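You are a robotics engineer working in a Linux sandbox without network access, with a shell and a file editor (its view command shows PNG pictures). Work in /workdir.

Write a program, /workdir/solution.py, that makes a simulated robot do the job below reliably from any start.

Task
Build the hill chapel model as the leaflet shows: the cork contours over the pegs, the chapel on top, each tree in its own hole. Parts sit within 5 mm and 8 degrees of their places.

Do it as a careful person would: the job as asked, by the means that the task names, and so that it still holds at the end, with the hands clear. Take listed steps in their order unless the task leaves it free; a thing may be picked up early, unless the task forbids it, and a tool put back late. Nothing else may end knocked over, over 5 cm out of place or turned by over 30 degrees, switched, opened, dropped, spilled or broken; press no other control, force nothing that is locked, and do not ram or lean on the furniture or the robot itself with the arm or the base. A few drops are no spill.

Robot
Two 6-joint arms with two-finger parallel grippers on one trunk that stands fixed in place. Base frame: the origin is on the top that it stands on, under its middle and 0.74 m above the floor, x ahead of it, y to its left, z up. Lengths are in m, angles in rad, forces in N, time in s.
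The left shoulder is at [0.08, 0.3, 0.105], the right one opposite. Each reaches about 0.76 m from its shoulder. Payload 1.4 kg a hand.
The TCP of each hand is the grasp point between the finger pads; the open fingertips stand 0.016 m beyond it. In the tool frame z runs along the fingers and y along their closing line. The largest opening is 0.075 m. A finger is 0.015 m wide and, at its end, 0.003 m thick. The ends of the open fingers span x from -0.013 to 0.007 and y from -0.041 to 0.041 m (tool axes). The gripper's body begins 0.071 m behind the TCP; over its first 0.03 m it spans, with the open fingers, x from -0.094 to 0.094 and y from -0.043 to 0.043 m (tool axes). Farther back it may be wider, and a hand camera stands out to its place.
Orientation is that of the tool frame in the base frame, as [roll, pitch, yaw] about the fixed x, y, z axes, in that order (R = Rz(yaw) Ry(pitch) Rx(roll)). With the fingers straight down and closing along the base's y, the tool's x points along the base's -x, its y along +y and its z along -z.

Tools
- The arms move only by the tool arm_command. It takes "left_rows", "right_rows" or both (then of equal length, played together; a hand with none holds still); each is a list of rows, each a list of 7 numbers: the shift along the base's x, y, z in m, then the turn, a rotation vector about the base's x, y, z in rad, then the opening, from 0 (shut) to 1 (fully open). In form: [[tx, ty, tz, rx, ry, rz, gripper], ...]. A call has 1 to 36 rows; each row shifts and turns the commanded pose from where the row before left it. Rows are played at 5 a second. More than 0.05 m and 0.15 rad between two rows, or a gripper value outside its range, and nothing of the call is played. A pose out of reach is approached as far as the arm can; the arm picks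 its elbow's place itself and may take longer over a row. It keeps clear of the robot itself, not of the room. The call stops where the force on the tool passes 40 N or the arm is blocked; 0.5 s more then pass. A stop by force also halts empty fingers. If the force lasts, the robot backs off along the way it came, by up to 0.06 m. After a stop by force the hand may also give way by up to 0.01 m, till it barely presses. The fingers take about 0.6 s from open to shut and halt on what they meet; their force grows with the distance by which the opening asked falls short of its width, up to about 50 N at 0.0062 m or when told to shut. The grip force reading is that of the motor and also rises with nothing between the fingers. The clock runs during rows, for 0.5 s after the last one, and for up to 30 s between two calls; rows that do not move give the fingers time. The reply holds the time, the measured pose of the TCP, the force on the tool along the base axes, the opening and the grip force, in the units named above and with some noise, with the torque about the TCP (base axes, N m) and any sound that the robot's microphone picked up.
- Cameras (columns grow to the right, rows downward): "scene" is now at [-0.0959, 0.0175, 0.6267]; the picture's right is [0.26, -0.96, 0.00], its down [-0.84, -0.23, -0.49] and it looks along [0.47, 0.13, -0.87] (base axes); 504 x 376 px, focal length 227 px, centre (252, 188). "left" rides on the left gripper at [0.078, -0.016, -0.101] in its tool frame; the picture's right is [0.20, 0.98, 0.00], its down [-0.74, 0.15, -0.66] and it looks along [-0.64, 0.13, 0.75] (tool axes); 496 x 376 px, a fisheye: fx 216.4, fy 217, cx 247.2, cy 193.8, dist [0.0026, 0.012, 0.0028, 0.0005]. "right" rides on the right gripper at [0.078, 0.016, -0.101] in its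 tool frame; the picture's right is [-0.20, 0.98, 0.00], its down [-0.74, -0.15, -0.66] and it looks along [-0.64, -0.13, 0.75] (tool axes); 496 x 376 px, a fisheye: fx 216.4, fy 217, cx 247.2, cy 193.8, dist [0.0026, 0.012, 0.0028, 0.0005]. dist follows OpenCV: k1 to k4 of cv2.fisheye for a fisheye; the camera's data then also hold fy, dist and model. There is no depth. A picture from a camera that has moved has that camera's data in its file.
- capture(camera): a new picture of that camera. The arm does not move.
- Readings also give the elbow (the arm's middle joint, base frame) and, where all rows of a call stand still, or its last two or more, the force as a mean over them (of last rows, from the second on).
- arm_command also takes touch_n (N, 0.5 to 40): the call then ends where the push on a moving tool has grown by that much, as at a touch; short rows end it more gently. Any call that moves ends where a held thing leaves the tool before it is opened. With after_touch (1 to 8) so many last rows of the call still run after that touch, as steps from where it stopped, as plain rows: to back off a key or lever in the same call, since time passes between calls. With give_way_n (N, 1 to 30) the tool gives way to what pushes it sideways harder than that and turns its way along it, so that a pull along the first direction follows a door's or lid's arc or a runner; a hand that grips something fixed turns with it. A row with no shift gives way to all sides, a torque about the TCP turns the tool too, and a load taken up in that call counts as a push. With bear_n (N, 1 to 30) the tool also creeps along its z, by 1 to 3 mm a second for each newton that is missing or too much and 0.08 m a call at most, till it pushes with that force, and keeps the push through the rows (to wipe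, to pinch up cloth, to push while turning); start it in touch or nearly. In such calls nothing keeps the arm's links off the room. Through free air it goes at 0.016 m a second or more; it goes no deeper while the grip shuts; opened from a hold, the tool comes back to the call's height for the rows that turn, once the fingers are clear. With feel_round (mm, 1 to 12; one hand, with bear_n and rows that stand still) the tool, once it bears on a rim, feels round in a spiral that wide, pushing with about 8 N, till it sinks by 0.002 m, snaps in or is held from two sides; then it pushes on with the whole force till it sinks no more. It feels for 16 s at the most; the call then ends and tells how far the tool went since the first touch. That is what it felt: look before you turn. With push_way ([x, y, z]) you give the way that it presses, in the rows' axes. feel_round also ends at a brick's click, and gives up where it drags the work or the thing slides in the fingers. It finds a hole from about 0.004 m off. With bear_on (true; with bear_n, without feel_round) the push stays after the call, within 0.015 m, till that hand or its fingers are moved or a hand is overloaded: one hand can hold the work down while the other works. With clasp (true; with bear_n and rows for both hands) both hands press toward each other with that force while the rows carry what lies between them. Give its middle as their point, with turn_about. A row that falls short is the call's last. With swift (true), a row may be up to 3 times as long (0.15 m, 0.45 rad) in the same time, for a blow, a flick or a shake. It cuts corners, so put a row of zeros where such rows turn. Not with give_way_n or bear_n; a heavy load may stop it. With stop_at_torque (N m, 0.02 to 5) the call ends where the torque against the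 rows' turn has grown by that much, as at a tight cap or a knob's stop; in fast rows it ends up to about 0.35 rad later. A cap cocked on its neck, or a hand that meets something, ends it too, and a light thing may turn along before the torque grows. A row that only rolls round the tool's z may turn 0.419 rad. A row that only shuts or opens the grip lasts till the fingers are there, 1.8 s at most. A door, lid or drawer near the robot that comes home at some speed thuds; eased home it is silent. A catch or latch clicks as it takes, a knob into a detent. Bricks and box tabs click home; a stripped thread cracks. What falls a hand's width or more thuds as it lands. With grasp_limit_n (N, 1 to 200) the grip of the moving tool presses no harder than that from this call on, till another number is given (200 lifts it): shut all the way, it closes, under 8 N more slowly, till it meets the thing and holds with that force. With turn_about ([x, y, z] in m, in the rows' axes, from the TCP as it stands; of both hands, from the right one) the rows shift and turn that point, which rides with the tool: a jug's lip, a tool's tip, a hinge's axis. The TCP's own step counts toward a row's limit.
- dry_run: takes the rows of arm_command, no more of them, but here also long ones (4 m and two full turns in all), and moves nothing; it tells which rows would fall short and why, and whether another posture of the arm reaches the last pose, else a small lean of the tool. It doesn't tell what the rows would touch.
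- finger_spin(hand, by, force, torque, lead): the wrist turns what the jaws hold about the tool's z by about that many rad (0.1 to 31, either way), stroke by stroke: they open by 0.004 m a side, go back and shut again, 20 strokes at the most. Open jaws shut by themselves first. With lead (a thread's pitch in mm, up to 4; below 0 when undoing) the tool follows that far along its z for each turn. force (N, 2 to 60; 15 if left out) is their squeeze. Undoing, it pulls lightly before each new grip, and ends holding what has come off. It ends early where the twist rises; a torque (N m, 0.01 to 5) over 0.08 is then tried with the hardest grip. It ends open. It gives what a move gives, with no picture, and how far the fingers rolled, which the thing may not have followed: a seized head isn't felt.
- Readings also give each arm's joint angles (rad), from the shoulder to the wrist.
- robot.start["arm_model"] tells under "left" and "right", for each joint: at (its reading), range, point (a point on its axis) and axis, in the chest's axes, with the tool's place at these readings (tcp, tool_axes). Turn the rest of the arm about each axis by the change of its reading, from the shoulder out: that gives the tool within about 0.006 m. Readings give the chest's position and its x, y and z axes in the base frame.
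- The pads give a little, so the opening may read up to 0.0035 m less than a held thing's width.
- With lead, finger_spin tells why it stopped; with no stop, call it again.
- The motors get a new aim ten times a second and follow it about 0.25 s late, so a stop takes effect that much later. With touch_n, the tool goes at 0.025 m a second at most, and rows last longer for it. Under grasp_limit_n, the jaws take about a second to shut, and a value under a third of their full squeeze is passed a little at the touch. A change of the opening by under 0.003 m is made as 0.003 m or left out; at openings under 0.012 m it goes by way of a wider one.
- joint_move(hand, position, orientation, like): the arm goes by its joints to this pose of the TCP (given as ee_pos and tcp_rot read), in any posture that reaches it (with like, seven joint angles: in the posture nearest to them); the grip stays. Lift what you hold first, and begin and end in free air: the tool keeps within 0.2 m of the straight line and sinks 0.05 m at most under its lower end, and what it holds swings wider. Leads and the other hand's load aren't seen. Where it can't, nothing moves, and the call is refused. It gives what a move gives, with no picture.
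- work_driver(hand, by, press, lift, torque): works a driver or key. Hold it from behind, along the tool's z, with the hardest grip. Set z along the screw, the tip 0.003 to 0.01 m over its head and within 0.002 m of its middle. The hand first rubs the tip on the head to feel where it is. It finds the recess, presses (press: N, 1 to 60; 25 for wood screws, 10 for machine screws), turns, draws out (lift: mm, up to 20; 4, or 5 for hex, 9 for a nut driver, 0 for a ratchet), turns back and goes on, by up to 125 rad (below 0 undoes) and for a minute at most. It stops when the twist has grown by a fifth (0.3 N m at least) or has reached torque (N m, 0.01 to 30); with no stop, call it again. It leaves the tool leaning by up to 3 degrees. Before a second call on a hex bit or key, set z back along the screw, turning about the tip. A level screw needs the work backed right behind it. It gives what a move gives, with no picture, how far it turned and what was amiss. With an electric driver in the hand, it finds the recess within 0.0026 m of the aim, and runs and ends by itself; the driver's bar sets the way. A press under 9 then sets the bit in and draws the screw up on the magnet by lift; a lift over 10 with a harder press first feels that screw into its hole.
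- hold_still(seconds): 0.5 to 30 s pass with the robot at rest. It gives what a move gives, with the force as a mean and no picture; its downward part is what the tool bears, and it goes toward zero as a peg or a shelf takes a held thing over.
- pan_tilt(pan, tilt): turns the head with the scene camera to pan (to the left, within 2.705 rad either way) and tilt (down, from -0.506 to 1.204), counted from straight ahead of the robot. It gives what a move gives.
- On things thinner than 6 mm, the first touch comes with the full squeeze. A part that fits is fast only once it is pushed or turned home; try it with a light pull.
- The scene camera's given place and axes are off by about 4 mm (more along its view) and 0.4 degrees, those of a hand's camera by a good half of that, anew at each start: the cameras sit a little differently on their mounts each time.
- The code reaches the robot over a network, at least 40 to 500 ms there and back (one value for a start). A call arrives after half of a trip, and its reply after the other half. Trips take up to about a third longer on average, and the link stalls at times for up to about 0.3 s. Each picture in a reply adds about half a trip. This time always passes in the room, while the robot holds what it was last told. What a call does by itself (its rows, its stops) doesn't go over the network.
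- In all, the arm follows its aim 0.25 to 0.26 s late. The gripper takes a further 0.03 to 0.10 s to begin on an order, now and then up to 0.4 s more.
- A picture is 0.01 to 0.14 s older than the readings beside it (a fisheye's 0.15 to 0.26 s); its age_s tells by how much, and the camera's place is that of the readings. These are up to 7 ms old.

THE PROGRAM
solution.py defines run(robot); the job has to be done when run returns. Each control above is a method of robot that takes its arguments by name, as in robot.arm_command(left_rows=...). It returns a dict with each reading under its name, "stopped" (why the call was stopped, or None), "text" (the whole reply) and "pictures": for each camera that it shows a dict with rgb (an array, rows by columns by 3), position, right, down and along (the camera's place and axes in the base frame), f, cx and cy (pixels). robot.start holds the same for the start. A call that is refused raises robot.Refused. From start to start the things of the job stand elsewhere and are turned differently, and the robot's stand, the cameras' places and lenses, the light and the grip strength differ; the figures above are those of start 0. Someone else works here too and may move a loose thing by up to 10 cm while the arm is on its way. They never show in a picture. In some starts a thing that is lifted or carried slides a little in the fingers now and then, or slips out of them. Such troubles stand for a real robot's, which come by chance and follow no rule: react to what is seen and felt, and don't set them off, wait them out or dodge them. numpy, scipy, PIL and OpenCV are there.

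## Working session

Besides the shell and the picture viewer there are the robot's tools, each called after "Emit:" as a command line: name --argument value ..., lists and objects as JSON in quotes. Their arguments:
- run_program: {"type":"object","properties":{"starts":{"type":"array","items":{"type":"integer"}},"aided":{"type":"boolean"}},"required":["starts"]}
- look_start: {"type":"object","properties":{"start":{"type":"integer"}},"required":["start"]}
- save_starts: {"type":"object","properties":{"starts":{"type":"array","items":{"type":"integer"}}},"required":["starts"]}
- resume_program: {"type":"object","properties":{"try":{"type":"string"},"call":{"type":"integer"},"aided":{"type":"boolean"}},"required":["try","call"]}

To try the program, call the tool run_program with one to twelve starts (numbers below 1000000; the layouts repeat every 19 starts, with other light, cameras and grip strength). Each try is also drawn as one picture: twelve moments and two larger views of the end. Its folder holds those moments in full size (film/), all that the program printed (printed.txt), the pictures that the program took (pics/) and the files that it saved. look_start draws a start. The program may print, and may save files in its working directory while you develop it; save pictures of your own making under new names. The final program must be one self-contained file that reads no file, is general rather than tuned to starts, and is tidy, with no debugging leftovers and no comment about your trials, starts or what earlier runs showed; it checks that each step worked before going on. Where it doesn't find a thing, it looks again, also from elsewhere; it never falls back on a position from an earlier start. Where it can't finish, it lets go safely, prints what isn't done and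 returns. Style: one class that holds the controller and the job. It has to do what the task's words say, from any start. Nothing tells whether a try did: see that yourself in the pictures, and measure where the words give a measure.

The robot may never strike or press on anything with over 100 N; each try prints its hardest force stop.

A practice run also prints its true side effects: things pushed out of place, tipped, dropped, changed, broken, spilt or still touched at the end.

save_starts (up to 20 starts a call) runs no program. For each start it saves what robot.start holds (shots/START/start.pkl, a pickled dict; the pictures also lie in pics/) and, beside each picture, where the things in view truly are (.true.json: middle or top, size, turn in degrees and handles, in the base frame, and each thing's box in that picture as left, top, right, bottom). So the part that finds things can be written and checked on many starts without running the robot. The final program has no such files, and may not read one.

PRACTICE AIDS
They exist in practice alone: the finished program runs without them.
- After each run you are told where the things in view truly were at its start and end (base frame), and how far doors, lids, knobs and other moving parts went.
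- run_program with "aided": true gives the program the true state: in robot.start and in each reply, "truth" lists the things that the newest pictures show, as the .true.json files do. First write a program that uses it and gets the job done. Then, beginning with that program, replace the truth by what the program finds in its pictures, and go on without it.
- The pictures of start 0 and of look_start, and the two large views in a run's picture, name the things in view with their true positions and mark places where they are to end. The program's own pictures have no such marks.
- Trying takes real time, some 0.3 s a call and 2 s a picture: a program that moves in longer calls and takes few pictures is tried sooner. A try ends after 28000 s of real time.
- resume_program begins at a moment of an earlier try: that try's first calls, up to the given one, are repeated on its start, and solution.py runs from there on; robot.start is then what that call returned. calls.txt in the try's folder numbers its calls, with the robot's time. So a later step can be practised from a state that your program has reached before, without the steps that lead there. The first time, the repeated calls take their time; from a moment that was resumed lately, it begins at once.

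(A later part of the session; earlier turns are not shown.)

```bash
cd /workdir/src; wc -l [a-f]_*.py; cat mk.sh; cat x2.py; cat a_geom.py
```

```text
   298 a_geom.py
   370 b_see.py
   134 c_parts.py
   248 d_class.py
   160 e_move.py
   257 e_plan.py
   373 f_job.py
  1840 total
#!/bin/bash
cd /workdir/src; cat [a-f]_*.py dbg.py $1 > /workdir/solution.py; python3 -m py_compile /workdir/solution.py


def run(robot):
    R = Recorder(robot)
    try:
        Traced(R).build()
    except Exception:
        traceback.print_exc(file=LOG); print(traceback.format_exc()[-400:])
    finally:
        R.save()
"""Build the hill chapel model: contours over the pegs, the chapel on top, trees in their holes.

The edges of modelled shapes are matched in every picture, and one Kalman filter turns them into the
poses of all things and the errors of the arms and cameras. Each part is then planned, picked, lined
up by sight, pushed home and checked. Lengths are in m, angles in rad; poses are 4 x 4 matrices.
"""
from itertools import combinations, permutations, product, takewhile
from types import SimpleNamespace as Record

import cv2
import numpy as np
from scipy.spatial import ConvexHull
from scipy.spatial.transform import Rotation

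# ---------------------------------------------------------------------------------- rigid motions

X, Y, Z = np.eye(3)
norm = np.linalg.norm


def unit(vectors):
    return vectors / norm(vectors, axis=-1, keepdims=True)


def cheapest(costs, count):
    """The flat indices of the lowest finite costs, count at most."""
    return np.argsort(costs, None)[:min(np.isfinite(costs).sum(), count)]


def pose(rotation=np.eye(3), position=(0, 0, 0)):
    T = np.zeros(np.broadcast_shapes(np.shape(rotation)[:-2], np.shape(position)[:-1]) + (4, 4))
    T[..., :3, :3], T[..., :3, 3], T[..., 3, 3] = rotation, position, 1
    return T


def shift(x=0.0, y=0.0, z=0.0):
    return pose(position=np.stack(np.broadcast_arrays(x, y, z), -1))


def skew(v):
    return np.cross(np.eye(3), v)


def spin(axis, angle):
    """Turn(s) about a unit axis through the origin."""
    angle, K = np.asarray(angle, float)[..., None, None], skew(axis)
    return pose(np.eye(3) + np.sin(angle) * K + (1 - np.cos(angle)) * (K @ K))


def inverse(T):
    back = np.swapaxes(T[..., :3, :3], -1, -2)
    return pose(back, -(back @ T[..., :3, 3:])[..., 0])


def apply(T, points):
    return points @ np.swapaxes(T[..., :3, :3], -1, -2) + T[..., None, :3, 3]


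def nudged(T, step):
    """T shifted by step[:3] and turned about its own origin by the rotation vector step[3:6]."""
    return pose(cv2.Rodrigues(np.asarray(step[3:6], float))[0] @ T[:3, :3], T[:3, 3] + step[:3])


def between(A, B):
    """The step with which nudged takes A to B."""
    return np.r_[B[:3, 3] - A[:3, 3], Rotation.from_matrix(B[:3, :3] @ A[:3, :3].T).as_rotvec()]


def lever(axes, point):
    """Turns a step along the given axes about a point into a twist about the base's origin."""
    return np.block([[axes, skew(point) @ axes], [np.zeros((3, 3)), axes]])


# ------------------------------------------------------------------------------------------- arms

SIDES = {"left": 1, "right": -1}
JOINTS = [((0, 0, 0), Z), ((0.02, 0, 0.105), Y), ((0, 0, 0.264), Y), ((0.245, 0, 0.06), Y),
          ((0.074, 0, 0), Z), ((0, 0, 0), X)]
FLANGE = spin(Y, np.pi / 2) @ shift(0.044, 0, 0.1663)
LOWEST = np.array([-1.9, -0.35, 0.45, -1.52, -1.52, -2.04])
HIGHEST = np.array([1.9, 2.04, 3.04, 1.52, 1.52, 2.04])
MASSES = [(1, (0, 0, 0.132), 1.47), (2, (0.12, 0, 0.03), 0.98), (3, (0, 0, 0), 0.47),
          (4, (0, 0, 0), 0.4), (6, (-0.04, 0, -0.09), 0.7)]
FINGERS_DOWN = pose(np.diag([-1.0, 1.0, -1.0]))
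FULL_OPENING = 0.075


def links(q):
    """Poses of the six links and of the tool in the frame of the arm's foot."""
    T, frames = np.eye(4), []
    for (offset, axis), angle in zip(JOINTS, np.moveaxis(q - [0, 0, np.pi / 2, 0, 0, 0], -1, 0)):
        T = T @ shift(*offset) @ spin(axis, angle)
        frames.append(T)
    return np.stack(frames + [T @ FLANGE], -3)


def joint_angles(T):
    """Joint angles for tool poses in the foot's frame; too far a pose gives too straight an elbow."""
    wrist = T @ inverse(FLANGE)
    x, y, z = np.moveaxis(wrist[..., :3, 3], -1, 0)
    yaw = np.arctan2(y, x)
    M = spin(Z, -yaw) @ wrist
    pitch = np.arctan2(-M[..., 2, 0], M[..., 0, 0])
    out, up = np.hypot(x, y) - 0.02 - 0.074 * np.cos(pitch), z - 0.105 + 0.074 * np.sin(pitch)
    upper, fore, kink = 0.264, np.hypot(0.245, 0.06), np.arctan2(0.06, 0.245)
    bend = np.arccos(np.clip((out ** 2 + up ** 2 - upper ** 2 - fore ** 2) / (2 * upper * fore), -1, 1))
    shoulder = np.arctan2(out, up) - np.arctan2(fore * np.sin(bend), upper + fore * np.cos(bend))
    elbow = bend + kink
    return np.stack([yaw, shoulder, elbow, pitch - shoulder - elbow + np.pi / 2,
                     np.arcsin(np.clip(M[..., 1, 0], -1, 1)), np.arctan2(-M[..., 1, 2], M[..., 1, 1])], -1)


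def leeway(q):
    """How far the joint nearest to its limit is from it."""
    return np.minimum(q - LOWEST, HIGHEST - q).min(-1)


def joint_twists(frames):
    axes = np.array([T[:3, :3] @ axis for T, (_, axis) in zip(frames, JOINTS)])
    return np.hstack([np.cross(frames[:6, :3, 3], axes), axes]).T


def gravity_torques(q):
    frames = links(q)
    twists, torques = joint_twists(frames), np.zeros(6)
    for link, centre, mass in MASSES:
        rise = twists[2] + np.cross(twists[3:].T, apply(frames[link], np.array([centre])))[:, 2]
        torques[:link + 1] += 9.81 * mass * rise[:link + 1]
    return torques


def friction_lags(q):
    """How far each joint stays behind its aim; it grows with the load."""
    return np.array([4, 2, 4, 7, 6, 5.5]) / 1000 + 0.0013 * abs(gravity_torques(q))


# ----------------------------------------------------------------------------------------- shapes

# Colours of upward faces beside the table's: ln(red / green), ln(blue / green), ln(green).
COLOURS = {"table": (0, 0, 0), "felt": (-0.01, -0.36, 0), "wood": (0.37, -0.62, 0.15),
           "cork": (0.39, -0.55, 0.25), "white": (0.14, -0.19, 0.65), "stone": (0.13, -0.17, 0.5),
           "slate": (0.1, -0.1, -0.15), "copper": (-0.28, -0.23, 0.2), "spruce": (-0.18, -0.42, -0.35),
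           "birch": (0.33, -1.05, 0.25), "bark": (0.3, -0.4, -0.4), "dark": (0.1, -0.12, -0.45),
           "grey": (0.1, -0.12, -0.1), "paper": (0.14, -0.17, 0.85), "floor": (0.14, -0.18, -0.1),
           "glass": (0.15, -0.2, -1)}


def oblong(width, depth, z, x=0.0, y=0.0):
    return np.array([(-1, -1, 0), (1, -1, 0), (1, 1, 0), (-1, 1, 0)]) * (width / 2, depth / 2, 0) + (x, y, z)


def circle(radius, z, x=0.0, y=0.0, corners=16):
    angles = np.linspace(0, 2 * np.pi, corners, endpoint=False)
    return np.c_[x + radius * np.cos(angles), y + radius * np.sin(angles), np.full(corners, z)]


def along(starts, ends, counts):
    """So many evenly spread points on each segment, and the segment of each."""
    segment = np.repeat(np.arange(len(starts)), counts)
    share = (np.arange(len(segment)) - np.repeat(np.cumsum(counts) - counts, counts) + 0.5) / counts[segment]
    return starts[segment] + (ends - starts)[segment] * share[:, None], segment


def loft(rings, colour="dark", holes=(), smooth=False):
    """A convex piece that is spanned by rings of corners, less its holes."""
    rings = np.array(rings, float)
    corners = rings.reshape(-1, 3)
    planes = ConvexHull(corners).equations
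    planes = planes[np.unique(planes.round(5), axis=0, return_index=True)[1]]
    starts, ends = [corners], [np.roll(rings, -1, 1).reshape(-1, 3)]
    if rings.shape[1] == 4:
        starts.append(rings[:-1].reshape(-1, 3))
        ends.append(rings[1:].reshape(-1, 3))
    middle = (corners.min(0) + corners.max(0)) / 2
    return Record(rings=rings, planes=planes, walls=planes[abs(planes[:, 2]) < 0.9], colour=colour,
                  holes=holes, smooth=smooth, starts=np.vstack(starts), ends=np.vstack(ends),
                  middle=middle, radius=norm(corners - middle, axis=1).max())


def box(xs, ys, zs, colour="dark"):
    return loft([oblong(np.ptp(xs), np.ptp(ys), z, np.mean(xs), np.mean(ys)) for z in zs], colour)


def moved(piece, T):
    return loft(apply(T, piece.rings), piece.colour, [moved(hole, T) for hole in piece.holes], piece.smooth)


def peg(width, depth, bottom, top, x=0.0, taper=0.0028):
    return loft([oblong(width, depth, bottom, x), oblong(width, depth, top - taper, x),
                 oblong(width - 0.0032, depth - 0.0032, top, x)], "wood")


def shape(*pieces, slack=0.00025):
    """A rigid set of pieces. slack: how far its true edges may lie from these; None: don't match them."""
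    corners = np.vstack([piece.rings.reshape(-1, 3) for piece in pieces])
    middle = (corners.min(0) + corners.max(0)) / 2
    radius = norm(corners - middle, axis=1).max()
    edged = [part for piece in pieces for part in (piece, *piece.holes)]
    starts, ends = np.vstack([p.starts for p in edged]), np.vstack([p.ends for p in edged])
    counts = norm(ends - starts, axis=1) // np.clip(radius / 12, 0.004, 0.012)
    dots = np.vstack([corners, along(starts, ends, counts.astype(int))[0]])
    return Record(pieces=pieces, corners=corners, dots=dots, middle=middle, radius=radius, slack=slack)


LAYER, BOARD_TOP, PEG_TOP = 0.01, 0.03, 0.092
SQUARE_PEG, WIDE_PEG, WINDOW = -0.0225, 0.0255, (0.027, 0.032)
TREE_HOLES = {"largest": [("spruce", 0.139, -0.0248), ("birch", 0.0486, -0.0857)],
              "large": [("spruce", 0.1124, 0.0126), ("spruce", 0.0881, -0.0502), ("birch", -0.0183, -0.0614)]}
RACK_ROW = {"spruce 1": -0.094, "birch 1": -0.047, "spruce 2": 0.0, "spruce 3": 0.047, "birch 2": 0.094}
# Each outline is an ellipse (middle, size) whose radius is scaled by a Fourier series (in 1/1000).
OUTLINES = {
    "largest": ((0.04, -0.02), (0.221, 0.148), (1011.6, -21.4, 26.5, -4.2, 1.5, 26, 37.2, -8.8, 0.9, 20.8, -10.1, 0, 1.8)),
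    "large": ((0.033, -0.013), (0.193, 0.124), (1023.1, -36, 16.9, -2.1, 2.2, 19.3, 29.8, -22.7, -1.2, 18.3, -8.4, -1.2, 1.3)),
    "medium": ((0.023, -0.007), (0.165, 0.1), (1033.5, -17.7, 0.9, -2.2, 0.7, 14.7, 22.9, -35.4, -0.9, 14.3, -6.2, -0.4, 0.4)),
    "small": ((0.016, -0.003), (0.14, 0.078), (1053, -6.6, 0.6, -0.6, 0.1, 10.2, 15.5, -47, 0.1, 10.2, -4.5, 0.3, 0.3)),
    "smallest": ((0.013, 0.0), (0.12, 0.054), (1053.4, -25.4, 0.7, 1.3, 0.3, 2.8, 7.8, -56.4, -0.4, 8.7, -2.8, -0.2, 0.4))}
WINDOWED = list(OUTLINES)[:-1]


def contour_shape(name):
    middle, size, series = OUTLINES[name]
    angles = np.linspace(0, 2 * np.pi, 48, endpoint=False)
    waves = [np.ones(48)] + [wave(k * angles) for k in range(1, 7) for wave in (np.cos, np.sin)]
    outline = middle + np.c_[np.cos(angles), np.sin(angles)] * size * (np.dot(series, waves) / 2000)[:, None]
    cuts = [(0.0108, 0.0108, SQUARE_PEG), (0.0168, 0.0108, WIDE_PEG)] + [(*WINDOW, 0)] * (name in WINDOWED)
    holes = [loft([oblong(width, depth, z, x) for z in (0, LAYER)]) for width, depth, x in cuts]
    holes += [loft([circle(0.0028, z, x, y, 10) for z in (0, LAYER)]) for _, x, y in TREE_HOLES.get(name, [])]
    return shape(loft([np.c_[outline, np.full(48, z)] for z in (0, LAYER)], "cork", holes))


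def tree_shape(kind, heights, radii):
    """Heights and radii of the crown in mm."""
    crown = [circle(radius / 990, z / 1000) for z, radius in zip(heights, radii)]
    trunk = [circle(0.0025, z) for z in (0, heights[0] / 2000, heights[0] / 1000 + 0.001)]
    return shape(loft(crown, kind, smooth=True), loft(trunk, "bark", smooth=True))


def finger_shape(side):
    """Sections in mm: z, x of the back, x of the front, thickness."""
    sections = [(16, -4, 6, 2.9), (8, -11.8, 6.7, 3.9), (-2, -19.9, 6.6, 5.7), (-12, -26.3, 6.7, 7.4),
                (-24, -37, 6.8, 12.2), (-36, -52, 6.7, 17.4), (-48, -75, 7, 26), (-60, -94, 7, 26)]
    rings = np.array([[(back, 0, z), (front, 0, z), (front, side * thick, z), (back, side * thick * 0.8, z)]
                      for z, back, front, thick in sections]) / 1000
    return shape(loft(rings[:4]), loft(rings[3:6]), loft(rings[5:]), slack=0.0008)


def hand_shape(side):
    sides = (-0.016 * side - 0.017, -0.016 * side + 0.017)
    camera = [[(x, y, z) for x, z in ((0.091, -0.091), (0.105, -0.108), (0.08, -0.131), (0.066, -0.113))] for y in sides]
    return shape(box((-0.094, 0.008), (-0.044, 0.044), (-0.1, -0.06)), box((-0.08, -0.008), (-0.036, 0.036), (-0.2, -0.1)),
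                 loft(camera), box((-0.01, 0.08), sides, (-0.145, -0.118)), slack=None)


SHAPES = {name: contour_shape(name) for name in OUTLINES}
SHAPES.update(
    baseboard=shape(loft([oblong(0.25, 0.176, z, 0.0378, -0.0182) for z in (0, BOARD_TOP)], "felt"),
                    peg(0.01, 0.01, BOARD_TOP, PEG_TOP, SQUARE_PEG), peg(0.016, 0.01, BOARD_TOP, PEG_TOP, WIDE_PEG)),
    nave=shape(loft([oblong(0.064, 0.032, z) for z in (0, 0.026)], "stone"),
               loft([oblong(0.065, 0.034, 0.026), oblong(0.065, 0.0001, 0.044)], "slate"),
               *[loft([oblong(0.006, 0.0326, z, x) for z in (0.008, 0.021)], "glass") for x in (-0.022, -0.0073, 0.0073, 0.022)]),
    tower=shape(loft([oblong(0.0282, 0.0282, z) for z in (0, 0.058)], "white"), peg(0.01, 0.01, 0.058, 0.066, taper=0.0015),
                *[loft([oblong(*size, z) for z in (0.04, 0.052)], "glass") for size in ((0.006, 0.0286), (0.0286, 0.006))]),
    spire=shape(loft([oblong(0.0282, 0.0282, 0), oblong(0.0282, 0.0282, 0.0109), oblong(0.0017, 0.0017, 0.05)], "copper")),
    spruce=tree_shape("spruce", (24, 25.6, 28.7, 33.1, 42.3, 52.4, 58.4, 64.7), (4, 10.1, 10.2, 10.25, 7.9, 5.25, 3.3, 1.1)),
    birch=tree_shape("birch", (23.3, 25.2, 28.2, 33.6, 39.5, 44, 47.2, 49.1), (3.9, 8.4, 10.2, 10.7, 10.5, 9.05, 6.6, 2.9)),
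    rack=shape(box((-0.1104, 0.1104), (-0.013, 0.013), (0, 0.02), "grey")),
    leaflet=shape(loft([oblong(0.424, 0.19, 0, 0, -0.003), oblong(0.424, 0.002, 0.265, 0, 0.052)], "paper"), slack=0.004))
FINGERS = {side: finger_shape(side) for side in (1, -1)}
HANDS = {side: hand_shape(side) for side in (1, -1)}
LINK_SHAPES = [shape(box((-0.042, 0.058), (-0.045, 0.045), (0, 0.14)), slack=None),
               shape(box((-0.035, 0.035), (-0.04, 0.04), (0, 0.2)), box((-0.042, 0.042), (-0.052, 0.052), (0.17, 0.31)), slack=None),
               shape(box((0, 0.28), (-0.036, 0.036), (0.02, 0.095)), slack=None),
               shape(box((0, 0.105), (-0.036, 0.036), (-0.04, 0.07)), slack=None)]
STAND = shape(loft([circle(0.05, 0), circle(0.05, 0.02)]), loft([oblong(0.068, 0.068, 0), oblong(0.06, 0.06, 0.5, -0.11)]),
              *[box((0.02, 0.1), (y - 0.105, y + 0.105), (0, 0.004)) for y in (-0.3, 0.3)], slack=None)


def distance(body, points):
    """A lower bound of how far points in a shape's frame lie outside it."""
    nearest = np.full(points.shape[:-1], np.inf)
    for piece in body.pieces:
        outside = (points @ piece.planes[:, :3].T + piece.planes[:, 3]).max(-1)
        for hole in piece.holes:
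            outside = np.maximum(outside, -(points @ hole.walls[:, :3].T + hole.walls[:, 3]).max(-1))
        nearest = np.minimum(nearest, outside)
    return nearest


def gap(a, poses_a, b, poses_b, enough):
    """The gap between two shapes for each pair of their poses, up to enough."""
    relative = inverse(poses_b) @ poses_a
    gaps = np.full(len(relative), enough)
    near = np.flatnonzero(distance(b, apply(relative, a.middle[None])[:, 0]) < a.radius + enough)
    for one, other, T in ((a, b, relative[near]), (b, a, inverse(relative[near]))) if len(near) else ():
        dots = apply(T, one.dots)
        close = ((dots > other.corners.min(0) - enough) & (dots < other.corners.max(0) + enough)).all(-1)
        np.minimum.at(gaps, near[np.nonzero(close)[0]], distance(other, dots[close]))
    return gaps
```

```bash
cd /workdir/src; cat b_see.py
```

```text
# --------------------------------------------------------------------------------------- pictures

GAMMA, SHADING = 1.8, 0.35
CONTRAST = np.array([[0.2, 0.2, 0.2], [0.7, -0.7, 0], [0.4, 0.4, -0.8]])
PAINT = {name: 100 * np.exp(green + np.array([red - 0.11, 0, blue + 0.08])) for name, (red, blue, green) in COLOURS.items()}


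def given_pose(data):
    axes = np.array([data["right"], data["down"], data["along"]]).T
    return pose(Rotation.from_matrix(axes).as_matrix(), data["position"])


def picture(data, table=None):
    """A picture with its lens. T is the camera's pose, blockers are the solids in front of it, and
    table marks the cells of the grid that lie on the table."""
    rgb = np.asarray(data["rgb"], np.float32)
    return Record(rgb=rgb, light=cv2.GaussianBlur((rgb / 255) ** GAMMA, (0, 0), 0.5), T=given_pose(data),
                  focal=np.array([data["f"], data.get("fy", data["f"])]), centre=np.array([data["cx"], data["cy"]]),
                  fisheye=np.array(data["dist"]) if data.get("model") == "fisheye" else None,
                  blockers=[], table=table)


def bulge(pic, angle):
    return np.polyval(np.r_[pic.fisheye[::-1], 1], angle ** 2)


def project(pic, points):
    P = (points - pic.T[:3, 3]) @ pic.T[:3, :3]
    if pic.fisheye is None:
        return P[..., :2] / np.maximum(P[..., 2:], 1e-3) * pic.focal + pic.centre
    radius = np.hypot(P[..., 0], P[..., 1]) + 1e-12
    angle = np.arctan2(radius, P[..., 2])
    return P[..., :2] * (angle * bulge(pic, angle) / radius)[..., None] * pic.focal + pic.centre


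def rays(pic, pixels):
    flat = (pixels - pic.centre) / pic.focal
    radius = norm(flat, axis=-1, keepdims=True) + 1e-12
    angle = np.arctan(radius) if pic.fisheye is None else radius
    for _ in range(0 if pic.fisheye is None else 5):
        angle = radius / bulge(pic, angle)
    return np.concatenate([flat * np.sin(angle) / radius, np.cos(angle)], -1) @ pic.T[:3, :3].T


def ground(eye, directions):
    """Where rays meet the table's plane."""
    return eye + directions * (eye[2] / np.maximum(-directions[..., 2:], 1e-3))


def in_frame(pic, pixels):
    inside = ((pixels > 3) & (pixels < np.array(pic.rgb.shape[1::-1]) - 4)).all(-1)
    return inside if pic.fisheye is None else inside & (norm(pixels - pic.centre, axis=-1) < 236)


def lookup(image, pixels, how=cv2.INTER_CUBIC):
    return cv2.remap(image, pixels.astype(np.float32), None, how, borderMode=cv2.BORDER_REPLICATE)


def crossing(piece, origin, directions):
    """Where rays enter and leave a convex piece, and through which planes."""
    slopes = directions @ piece.planes[:, :3].T
    slopes[abs(slopes) < 1e-9] = 1e-9
    hits = -(piece.planes[:, :3] @ origin + piece.planes[:, 3]) / slopes
    enter, leave = np.where(slopes < 0, hits, -np.inf), np.where(slopes > 0, hits, np.inf)
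    return enter.max(1), leave.min(1), enter.argmax(1), leave.argmin(1)


def cast(solids, eye, directions):
    """Depth and colour of the first solid that each ray meets (infinite and the table's for none)."""
    depth, colour = np.full(len(directions), np.inf), np.tile(PAINT["table"], (len(directions), 1))
    for solid in solids:
        axes = solid.T[:3, :3]
        origin, local = (eye - solid.T[:3, 3]) @ axes, directions @ axes
        for piece in solid.shape.pieces:
            toward = piece.middle - origin
            ahead = local @ toward
            near = np.flatnonzero((toward @ toward - ahead ** 2 < piece.radius ** 2) & (ahead > -piece.radius))
            if not len(near):
                continue
            enter, leave, face, _ = crossing(piece, origin, local[near])
            shade = 0.62 + 0.38 * np.maximum(piece.planes[face, :3] @ axes[2], 0)
            for hole in piece.holes:
                hit = np.flatnonzero(enter < leave)
                into, out_of = crossing(hole, origin, local[near[hit]])[:2]
                through = (into <= enter[hit] + 1e-5) & (enter[hit] < out_of)
                enter[hit[through]], shade[hit[through]] = out_of[through], 0.4
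            first = (enter < leave) & (enter > 0.012) & (enter < depth[near])
            depth[near[first]] = enter[first]
            colour[near[first]] = PAINT[piece.colour] * shade[first, None]
    return depth, colour


def predict(pic, solids, directions):
    """Like cast, for a picture's rays, with the floor beyond the table's edge."""
    depth, colours = cast(solids, pic.T[:3, 3], directions)
    if pic.table is not None:
        colours[np.isinf(depth) & ~pic.table[cells_at(ground(pic.T[:3, 3], directions))]] = PAINT["floor"]
    return depth, colours


def outline_segments(piece, eye):
    """The edges of a piece; of a round one, its silhouette as seen from eye."""
    if not piece.smooth:
        return piece.starts, piece.ends
    corners, ahead = piece.rings.reshape(-1, 3), piece.middle - eye
    flat = (corners - eye) / ((corners - eye) @ ahead)[:, None] @ np.linalg.svd(ahead[None])[2][1:].T
    rim = corners[cv2.convexHull(flat.astype(np.float32), returnPoints=False).ravel()]
    return rim, np.roll(rim, -1, 0)


def expected_edges(pic, targets, blockers):
    """Points on the edges that the targets should show, with the change of colour across each."""
    eye, solids, starts, ends, owners = pic.T[:3, 3], targets + blockers, [], [], []
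    for number, solid in enumerate(targets):
        local_eye = apply(inverse(solid.T), eye[None])[0]
        for part in [part for piece in solid.shape.pieces for part in (piece, *piece.holes)]:
            a, b = outline_segments(part, local_eye)
            starts.append(apply(solid.T, a))
            ends.append(apply(solid.T, b))
            owners += [number] * len(a)
    starts, ends = np.vstack(starts), np.vstack(ends)
    lengths = norm(project(pic, starts) - project(pic, ends), axis=1)
    points, segment = along(starts, ends, np.clip(lengths // 3 + (lengths > 1), 0, 60).astype(int))
    pixels, ranges = project(pic, points), norm(points - eye, axis=1)
    keep = np.flatnonzero(in_frame(pic, pixels))
    keep = keep[cast(solids, eye, (points - eye)[keep] / ranges[keep, None])[0] > ranges[keep] - 0.0012]
    points, segment, pixels, ranges = points[keep], segment[keep], pixels[keep], ranges[keep]
    motion = np.stack([project(pic, points + 1e-6 * axis) - pixels for axis in (X, Y, Z)], -1) * 1e6
    across = (motion @ (ends - starts)[segment, :, None])[:, ::-1, 0] * (-1, 1)
    across /= norm(across, axis=1, keepdims=True) + 1e-12
    beside = pixels + np.array([-2, -0.6, 0.6, 2])[:, None, None] * across
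    colours = predict(pic, solids, rays(pic, beside.reshape(-1, 2)))[1].reshape(4, -1, 3) @ CONTRAST.T
    before, step, after = np.diff(colours, axis=0)
    strength, owner = norm(step, axis=1), np.array(owners, int)[segment]
    clean = (strength > 7) & (norm(before, axis=1) + norm(after, axis=1) < 0.6 * strength)
    slope = (across[:, None] @ motion)[:, 0]
    slack = np.array([solid.shape.slack for solid in targets])[owner]
    edges = dict(pixel=pixels, across=across, step=step, strength=strength, owner=owner, shading=SHADING * colours[..., 0].max(0),
                 twist=np.c_[slope, np.cross(points, slope)], noise=np.hypot(0.35, slack * pic.focal[0] / ranges))
    return Record(**{key: values[clean] for key, values in edges.items()})


def seen_edges(pic, edges, reach):
    """How many pixels across from each expected edge point a like edge lies, and how clear it is."""
    if not len(reach):
        return np.zeros(0), np.zeros(0)
    offsets, row = np.arange(-reach.max() - 1.5, reach.max() + 1.6, 0.5), np.arange(len(reach))
    lines = edges.pixel[:, None] + offsets[:, None] * edges.across[:, None]
    sideways = edges.across[:, None, ::-1] * (1, -1)
    light = np.maximum(sum(lookup(pic.light, lines + k * sideways) for k in (-1, 0, 1)) / 3, 1e-4)
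    profile = 255 * light ** (1 / GAMMA) @ CONTRAST.T
    steps, offsets = profile[:, 4:] - profile[:, :-4], offsets[2:-2]
    step, strength, shading = edges.step[:, None], edges.strength[:, None], edges.shading[:, None, None]
    shaded = step + np.clip(steps - step, -shading, shading) * X
    likeness = np.maximum((steps * step).sum(2) / strength, (steps * shaded).sum(2) / np.maximum(norm(shaded, axis=2), 0.5 * strength))
    quality = np.maximum(likeness, 0) ** 2 / (norm(steps, axis=2) + 1e-6)
    away = offsets[1:-1] / reach[:, None]
    peaks = (likeness[:, 1:-1] >= likeness[:, :-2]) & (likeness[:, 1:-1] > likeness[:, 2:]) & (abs(away) <= 1)
    votes = peaks * np.minimum(quality[:, 1:-1], 0.8 * strength) * np.exp(-0.5 * away ** 2)
    best = votes.argmax(1) + 1
    quality = quality[row, best] * (votes.max(1) > 0)
    # Blur is symmetric in linear light, so the edge's place is refined there.
    steps = light[:, 4:] - light[:, :-4]
    rise = (steps @ (steps[row, best] / light[row, best + 2])[:, :, None])[..., 0]
    for _ in range(2):
        uphill = 1 * (rise[row, best + 1] > rise[row, best]) - (rise[row, best - 1] > rise[row, best])
        best = np.clip(best + uphill, 1, len(offsets) - 2)
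    a, b, c = rise[row, best - 1], rise[row, best], rise[row, best + 1]
    found = offsets[best] + np.clip(0.25 * (a - c) / np.minimum(a - 2 * b + c, -1e-9), -0.5, 0.5)
    return found, np.minimum(quality / 12, 1) * (quality > np.maximum(2.5, 0.15 * edges.strength))


def robust_step(rows, errors, clarity, noise, reach, prior, start):
    """A Kalman step that ignores outliers; rows and errors were taken at the offset start.

    Gives the pull (prior @ pull is the new offset), the information and the errors that remain."""
    errors, step = errors + rows @ start, start
    for share in np.geomspace(0.5, 0.12, 6):
        outlier = (errors - rows @ step) / np.maximum(1.5 * noise, share * reach)
        weights = clarity / ((1 + outlier ** 2) * np.maximum(noise, reach / 6)) ** 2
        information = rows.T @ (rows * weights[:, None])
        pull = np.linalg.solve(np.eye(len(prior)) + information @ prior, rows.T @ (weights * errors))
        step = prior @ pull
    return pull, information, errors - rows @ step


def agreement(edges, errors, clarity, count):
    """For each of count owners, how many of its edge points were found and how many were expected."""
    weight = np.minimum(edges.strength / 20, 1)
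    found = (clarity > 0) & (abs(errors) < np.minimum(2 * edges.noise, 3))
    return np.bincount(edges.owner, weight * found, count), np.bincount(edges.owner, weight, count)


def fit_alone(body, T, sigmas, pics):
    """Fit one shape to pictures with known cameras: its pose and its edge points found and expected."""
    start, prior = T, np.diag(np.square(sigmas))
    for span in (2.0, 1.2, 0.7, 0.35, 0):
        parts = []
        for pic in pics:
            edges = expected_edges(pic, [Record(shape=body, T=T)], pic.blockers)
            rows = edges.twist @ lever(np.eye(3), T[:3, 3])
            reach = np.clip(span * norm(rows * sigmas, axis=1), 2, 24)
            edges.noise += 0.2
            parts.append((rows, *seen_edges(pic, edges, reach), edges.noise, reach, edges.strength, edges.owner))
        rows, errors, clarity, noise, reach, strength, owner = map(np.concatenate, zip(*parts))
        pull, _, errors = robust_step(rows, errors, clarity, noise, reach, prior, between(start, T))
        T = nudged(start, prior @ pull)
    found, expected = agreement(Record(strength=strength, noise=noise, owner=owner), errors, clarity, 1)
    return T, found[0], expected[0]


# ---------------------------------------------------------------------------------- finding things

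CELL = 0.004
GRID = np.stack(np.meshgrid(np.arange(0, 1.0, CELL), np.arange(-0.7, 0.9, CELL), indexing="ij"), -1)


def tones_of(rgb):
    red, green, blue = np.moveaxis(np.log(rgb + 2), -1, 0)
    return np.stack([red - green, blue - green, green], -1)


def prepare_search(pic, known):
    """Note the depths and colours that the known solids give, and how the picture's colours differ from the table's."""
    pixels = np.stack(np.meshgrid(*map(np.arange, pic.rgb.shape[1::-1])), -1)[::2, ::2]
    directions, tones = rays(pic, pixels), tones_of(cv2.GaussianBlur(pic.rgb, (0, 0), 0.7))
    depth, colours = predict(pic, known, directions.reshape(-1, 3))
    depth, colours = depth.reshape(pixels.shape[:2]), colours.reshape(directions.shape)
    near = np.isinf(depth) & in_frame(pic, pixels) & (norm(ground(pic.T[:3, 3], directions) - (0.35, 0.1, 0), axis=-1) < 0.5)
    bare = tones[::2, ::2][near if near.sum() > 200 else in_frame(pic, pixels)]
    blueness = bare[:, 1] - bare[:, 0]
    pic.tones = tones[::2, ::2] - np.median(bare[blueness >= np.percentile(blueness, 60)], 0)
    pic.backdrop = tones_of(colours) - tones_of(PAINT["table"])
    pic.depth = cv2.erode(np.float32(np.minimum(depth, 9)), np.ones((3, 3)))


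def colour_maps(pics, colour, points):
    """How far the pictures show a colour at a 2D array of points, and how far what lies behind them."""
    def odds(tones, mean):
        return np.exp(-0.5 * (((tones - mean) / (abs(mean) * (0.2, 0.2, 0) + (0.045, 0.045, 0.4))) ** 2).sum(-1))

    total, weights = 0, 1e-6
    for pic in pics:
        both = np.dstack([odds(pic.tones, np.subtract(COLOURS[colour], (0, 0, 0.15))), odds(pic.tones, pic.backdrop)])
        pixels, ranges = project(pic, points), norm(points - pic.T[:3, 3], axis=-1)
        weight = (in_frame(pic, pixels) & (ranges < lookup(pic.depth, pixels / 2, cv2.INTER_NEAREST) + 0.003)) / ranges ** 2
        shares = lookup(both / (both.sum(2, keepdims=True) + 0.03), pixels / 2, cv2.INTER_LINEAR)
        total, weights = total + weight * np.moveaxis(shares, -1, 0), weights + weight
    return np.float32(total / weights)


def level(grid, z):
    return np.dstack([grid, np.broadcast_to(z, grid.shape[:2])])


def hull_of(cells):
    """The mask of the grid's cells inside the hull of a list of cells."""
    return cv2.fillConvexPoly(np.zeros(GRID.shape[:2], np.uint8), cv2.convexHull(np.int32(cells[:, ::-1])), 1) > 0


def grown(mask, margin):
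    """A mask of the grid's cells widened by a margin, or narrowed by one below zero."""
    kernel = np.ones((2 * round(abs(margin) / CELL) + 1,) * 2)
    return (cv2.dilate if margin > 0 else cv2.erode)(np.uint8(mask), kernel) > 0


def table_cells(pics):
    """The cells of the grid that lie on the table, and those of them that are seen to be bare."""
    bare = grown(colour_maps(pics, "floor", level(GRID, 0))[1] > 0.6, -0.008)
    _, patches, sizes, _ = cv2.connectedComponentsWithStats(np.uint8(bare))
    bare &= sizes[patches, cv2.CC_STAT_AREA] > 0.03 * bare.sum()
    return grown(hull_of(np.argwhere(bare)) if bare.any() else ~bare, 0.008), grown(bare, 0.008)


def cells_at(points):
    """The index of the grid's cells under points."""
    cells = np.clip(np.round((points[..., :2] - GRID[0, 0]) / CELL).astype(int), 0, np.array(GRID.shape[:2]) - 1)
    return cells[..., 0], cells[..., 1]


def by_colour(body):
    """A shape's pieces in groups of one colour, without the small ones."""
    return {colour: Record(pieces=[piece for piece in body.pieces if piece.colour == colour])
            for colour in sorted({piece.colour for piece in body.pieces} - {"wood", "bark", "glass"})}


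def upright_poses(body, turns, pics, allowed, count):
    """The upright poses on allowed cells of the table whose level sections match the colours best."""
    crop = tuple(slice(max(cells.min() - int(body.radius / CELL), 0), cells.max() + int(body.radius / CELL))
                 for cells in np.nonzero(allowed))
    grid, allowed = GRID[crop], allowed[crop]
    height, size = body.corners[:, 2].max(), int((norm(body.corners[:, :2], axis=1).max() + 0.016) / CELL)
    cells = np.stack(np.meshgrid(*[np.arange(-size, size + 1) * CELL] * 2, indexing="ij"), -1)
    shares = (0.9,) if height < 0.015 else (0.02, 0.08) if height > 0.2 else (0.15, 0.28, 0.45, 0.6)
    sections = []
    for z in height * np.array(shares):
        for colour, part in by_colour(body).items():
            outside = distance(part, level(cells, z))
            inside, ring = outside < 0.0005, (outside > 0.002) & (outside < 0.012)
            if inside.sum() > 6:
                kernel = (inside / inside.sum() - ring / ring.sum()).astype(np.float32)
                sections.append((np.subtract(*colour_maps(pics, colour, level(grid, z))), kernel))
    peaks = []
    for yaw in turns:
        warp = cv2.getRotationMatrix2D((size, size), np.degrees(yaw), 1)
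        score = sum(cv2.filter2D(colours, -1, cv2.warpAffine(kernel, warp, kernel.shape), borderType=cv2.BORDER_CONSTANT)
                    for colours, kernel in sections) / len(sections)
        for cell in np.argwhere(allowed & (score > 0.2) & (score == cv2.dilate(score, np.ones((9, 9))))):
            peaks.append((score[tuple(cell)], *grid[tuple(cell)], yaw))
    chosen = []
    for _, x, y, yaw in sorted(peaks, reverse=True):
        rivals = [other for u, v, other in chosen if np.hypot(x - u, y - v) < 0.6 * body.radius]
        if len(chosen) < count and len(rivals) < 3 and all(np.cos(yaw - other) < 0.93 for other in rivals):
            chosen.append((x, y, yaw))
    return [shift(x, y) @ spin(Z, yaw) for x, y, yaw in chosen]


def relief_of(solids):
    """The height of the solids over each cell of the grid."""
    eye = np.array([0.4, 0.1, 20])
    directions = unit(level(GRID, 0.03) - eye).reshape(-1, 3)
    return np.maximum(eye[2] + directions[:, 2] * cast(solids, eye, directions)[0], 0).reshape(GRID.shape[:2])


def dropped(poses, middle, points, relief):
    """The poses lowered onto a relief and tilted so that the middle comes to lie as low as points allow."""
    slopes = np.array(list(product(np.float32(np.linspace(-0.8, 0.8, 17)), repeat=2)))
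    points, middles = apply(poses, points), apply(poses, middle[None])
    lifts, levers = np.float32(relief[cells_at(points)] - points[..., 2]), np.float32(points - middles)[..., :2]
    lifts = np.array([(lifts - levers @ slope).max(1) for slope in slopes])
    best = (lifts + 0.002 * norm(slopes, axis=1)[:, None]).argmin(0)
    tilts = Rotation.from_rotvec(np.c_[np.arctan(slopes[best, ::-1]) * (1, -1), 0 * best]).as_matrix()
    return pose(tilts, middles[:, 0] + lifts[best, np.arange(len(best)), None] * Z) @ pose(position=-middles[:, 0]) @ poses


def insides(body):
    """Up to a hundred points that fill a shape."""
    cloud = np.random.default_rng(0).uniform(body.corners.min(0), body.corners.max(0), (500, 3))
    return cloud[distance(body, cloud) < 0][:100]


def novelty(body, poses, pics):
    """For each pose, how much better the shape explains the colours where it is than what is known without it."""
    cloud = insides(body)
    return sum(np.subtract(*colour_maps(pics, colour, apply(poses, cloud[distance(part, cloud) < 0]))).sum(1)
               for colour, part in by_colour(body).items()) / len(cloud)


def fallen_poses(body, rests, pics, relief, allowed, count):
    """The poses, resting on a relief over allowed cells, whose insides match the colours best."""
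    random, cloud = np.random.default_rng(0), insides(body)
    stain = sum(np.subtract(*colour_maps(pics, colour, level(GRID, relief + 0.008))).clip(0) for colour in by_colour(body))
    stain = cv2.GaussianBlur(stain, (0, 0), 0.3 * body.radius / CELL) * allowed
    peaks = cheapest(np.where((stain > 0.3 * stain.max()) & (stain == cv2.dilate(stain, np.ones((15, 15)))), -stain, np.inf), 3)
    if not len(peaks):
        return []
    places = GRID.reshape(-1, 2)[random.choice(peaks, 6000)] + random.normal(0, 0.3 * body.radius, (6000, 2))
    turns, rests = random.uniform(0, 2 * np.pi, 6000), rests[random.integers(len(rests), size=6000)]
    for spread in (0.2, 0.12, 0.06):
        poses = dropped(shift(*places.T) @ spin(Z, turns) @ rests, body.middle, np.vstack([body.dots[::2], cloud]), relief)
        scores, marks, chosen = novelty(body, poses, pics), apply(poses, cloud[:8]), []
        for _ in range(count):
            chosen.append(scores.argmax())
            scores[norm(marks - marks[chosen[-1]], axis=2).mean(1) < 0.2 * body.radius] = -np.inf
        parents = np.repeat(chosen, 100)
        jitter = random.normal(0, spread, (len(parents), 3)) * (0.5 * body.radius, 0.5 * body.radius, 1)
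        places, turns, rests = places[parents] + jitter[:, :2], turns[parents] + jitter[:, 2], rests[parents]
    return list(poses[chosen])
```

```bash
cd /workdir/src; cat c_parts.py
```

```text
# ------------------------------------------------------------------------------------------ parts

FOLDS = {"nave": 2, "tower": 4, "spire": 4, "spruce": 24, "birch": 24}
TREES = ("spruce", "birch")
TILTS = np.radians(np.arange(-30, 61, 5))
ALL_TILTS = np.r_[TILTS, np.radians((-90, -75, -60, -50, 65, 70, 80, 90, 105))]
SKEWS = np.radians((0, -10, 10, -20, 20))
TOPPLED = {"nave": [(X, 90), (X, 133), (Y, 90)], "tower": [(X, 90)], "spire": [(X, 109)],
           "spruce": [(Y, 100), (Y, -100)], "birch": [(Y, 90), (Y, -90)]}


def stages():
    """The leaflet's steps. Each lists seats: the kind of part, its pose on the baseboard, and the
    height above that pose at which it first meets its peg or hole."""
    def seat(kind, x, y, z, mouth):
        return Record(name=f"{kind} at ({x:.3f}, {y:.3f})", kind=kind, T=shift(x, y, z), mouth=mouth, part=None)

    levels = {name: BOARD_TOP + LAYER * number for number, name in enumerate(OUTLINES)}
    summit = levels["smallest"] + LAYER
    return [*[[seat(name, 0, 0, z, PEG_TOP - z)] for name, z in levels.items()],
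            [seat(kind, x, 0, summit, PEG_TOP - summit) for kind, x in (("nave", WIDE_PEG), ("tower", SQUARE_PEG))],
            [seat("spire", SQUARE_PEG, 0, summit + 0.058, 0.008)],
            [seat(kind, x, y, levels[name], LAYER) for name, holes in TREE_HOLES.items() for kind, x, y in holes]]


def likenesses(kind):
    """The turns that leave a part looking the same."""
    return spin(Z, np.linspace(0, 2 * np.pi, FOLDS.get(kind, 1), endpoint=False))


def rests_of(kind):
    """The ways a part can rest with its middle over the origin, the upright one first."""
    turns = np.array([np.eye(4)] + [spin(axis, np.radians(angle)) for axis, angle in TOPPLED.get(kind, [])])
    middles = apply(turns, SHAPES[kind].middle[None])[:, 0]
    return shift(*-middles[:, :2].T, -apply(turns, SHAPES[kind].corners)[..., 2].min(1)) @ turns


def misfit(kind, T, goal):
    """The step from a goal to a part's pose T, but for turns that don't show."""
    step = min((between(goal @ turn, T) for turn in likenesses(kind)), key=lambda step: norm(step[3:]))
    return step * np.r_[np.ones(5), kind not in TREES]


def pinches(centre, heading, width, play, cost=0.0, pad=None, tilts=ALL_TILTS, roll=0.0):
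    """Tool poses, from two sides and at all tilts, that pinch across heading at centre. pad is the
    tool's point that gets there; without it the fingertips go as low as the part's underside allows."""
    found = []
    for turn, tilt in product((heading, heading + np.pi), tilts):
        leaning = spin(Y, -tilt) @ FINGERS_DOWN @ spin(Z, roll)
        if pad is None:
            fingers = apply(leaning, np.vstack([finger.dots for finger in FINGERS.values()]))
            tips = fingers[fingers[:, 2] < fingers[:, 2].min() + 0.008]
            tool = shift(*-(tips.min(0) + tips.max(0))[:2] / 2, 0.002 - tips[:, 2].min()) @ leaning
        else:
            tool = leaning @ shift(*-np.array(pad))
        found.append((shift(*centre) @ spin(Z, turn) @ tool, width, min(play, (FULL_OPENING - width) / 2),
                      cost + 1.5 * (tilt - 0.25) ** 2))
    return found


def grasp_table(grasps):
    return Record(**dict(zip(("T", "width", "play", "cost"), map(np.array, zip(*grasps)))))


def grasps_of(kind):
    """The ways to hold a part. A contour is pinched between its window and its rim."""
    if kind in OUTLINES:
        piece = SHAPES[kind].pieces[0]
        rim = along(piece.starts, piece.ends, np.full(len(piece.starts), 8))[0]
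        places = [(1, 1, 0), (1, -1, 0), (0, -1, 0)] if kind in WINDOWED else [(1, 1, 0), (1, 1, 0.02), (1, 1, 0.036)]
        found = []
        for axis, sign, aside in places:
            strip = rim[abs(rim[:, 1 - axis] - aside) < 0.008, axis] * sign
            inner = WINDOW[axis] / 2 if kind in WINDOWED else strip.min()
            centre, width = np.eye(3)[axis] * sign * (strip.max() + inner) / 2 + aside * X, strip.max() - inner
            cost = 0.5 * (width > 0.062) + 0.2 * (axis == 0) + 20 * aside
            found += pinches(centre, (1 - axis) * np.pi / 2, width, 0.008, cost, tilts=TILTS)
    elif kind == "nave":
        found = [way for heading, width, cost in ((0, 0.033, 0), (np.pi / 2, 0.064, 1))
                 for way in pinches((0, 0, 0.017), heading, width, 0.01, cost, (-0.003, 0, 0.006))]
    elif kind == "tower":
        found = [way for heading in (0, np.pi / 2) for z, cost in ((0.044, 0), (0.052, 0.3))
                 for way in pinches((0, 0, z), heading, 0.028, 0.01, cost, (-0.002, 0, 0.008))]
    elif kind == "spire":
        found = [way for heading in (0, np.pi / 2) for way in pinches((0, 0, 0), heading, 0.028, 0.01)]
    else:
        z, width = (0.032, 0.02) if kind == "spruce" else (0.035, 0.022)
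        found = pinches((0, 0, z), 0, width, 0.008, pad=(-0.002, 0, 0.0085))[:len(ALL_TILTS)]
    return grasp_table(found)


def pick_out(grasps, which):
    return Record(**{key: values[which] for key, values in vars(grasps).items()})


def rise(mouth):
    """How far a part is lifted to be clear of its place."""
    return max(mouth, 0.006) + 0.006


def backed_off(tool, lift, retreat):
    """A tool pose lifted, then drawn back halfway between straight up and along the fingers."""
    return pose(position=np.multiply.outer(lift, Z) + retreat * unit(Z - tool[..., :3, 2])) @ tool


def towed(body, T):
    """Steps of a fingertip in a contour's window, by heading and length, and the poses that they drag it to."""
    ways, pace = spin(Z, np.radians(np.arange(0, 360, 15)))[:, :3, 0], 0.007
    local = ways @ T[:3, :3]
    contacts, poses = local / abs(local[:, :2] * 2 / WINDOW).max(1)[:, None], [np.repeat(T[None], len(ways), 0)]
    for _ in range(27):
        pivots = apply(poses[-1], contacts[:, None])[:, 0]
        levers = (pivots - apply(poses[-1], body.middle[None])[:, 0]) * (1, 1, 0)
        turns = pace * np.cross(levers, ways)[:, 2] / (1.1 * body.radius ** 2 + (levers ** 2).sum(1))
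        poses.append(pose(position=pivots + pace * ways) @ spin(Z, turns) @ pose(position=-pivots) @ poses[-1])
    # The fingertip crosses the window for one pace before it pulls.
    return ways[:, None] * pace * np.arange(4, 29, 3)[:, None], np.stack(poses[3::3], 1)


GRASPS = {kind: grasps_of(kind) for kind in [*OUTLINES, *FOLDS]}
HOOKS = grasp_table([way for heading, roll in product(np.radians(range(0, 180, 15)), np.radians(range(-90, 91, 45)))
                     for way in pinches((0, 0, 0.002), heading, 0, 0, tilts=np.radians((10, 25, 35, 43, 49, 54)), roll=roll)])
PRESSES = grasp_table(pinches((0, 0, LAYER), 0, 0.044, 0, tilts=TILTS))
FLAT = np.array([1, 1, 0, 0, 0, 1])
DRIFT = np.array([0.001, 0.001, 0.001, 0.0015, 0.0015, 0.0015])
STIFFNESS = np.array([80, 80, 80, 25, 10, 10])
JOLT = np.array([0.004, 0.004, 0.004, 0.06, 0.06, 0.06])
RETREAT, RELEASE = 0.055, 1.0
SCATTER = 0.002
SLIDE = np.array([0.0008, 0.0003, 0.0008, 0.008, 0.03, 0.012])
SNUG = np.array([0.0003, 0.0003, 0.00005, 0.0005, 0.0005, 0.008])
BOUNDS = np.array([0.003, 0.003, 0.0025, 0.06, 0.06, 0.07])
```

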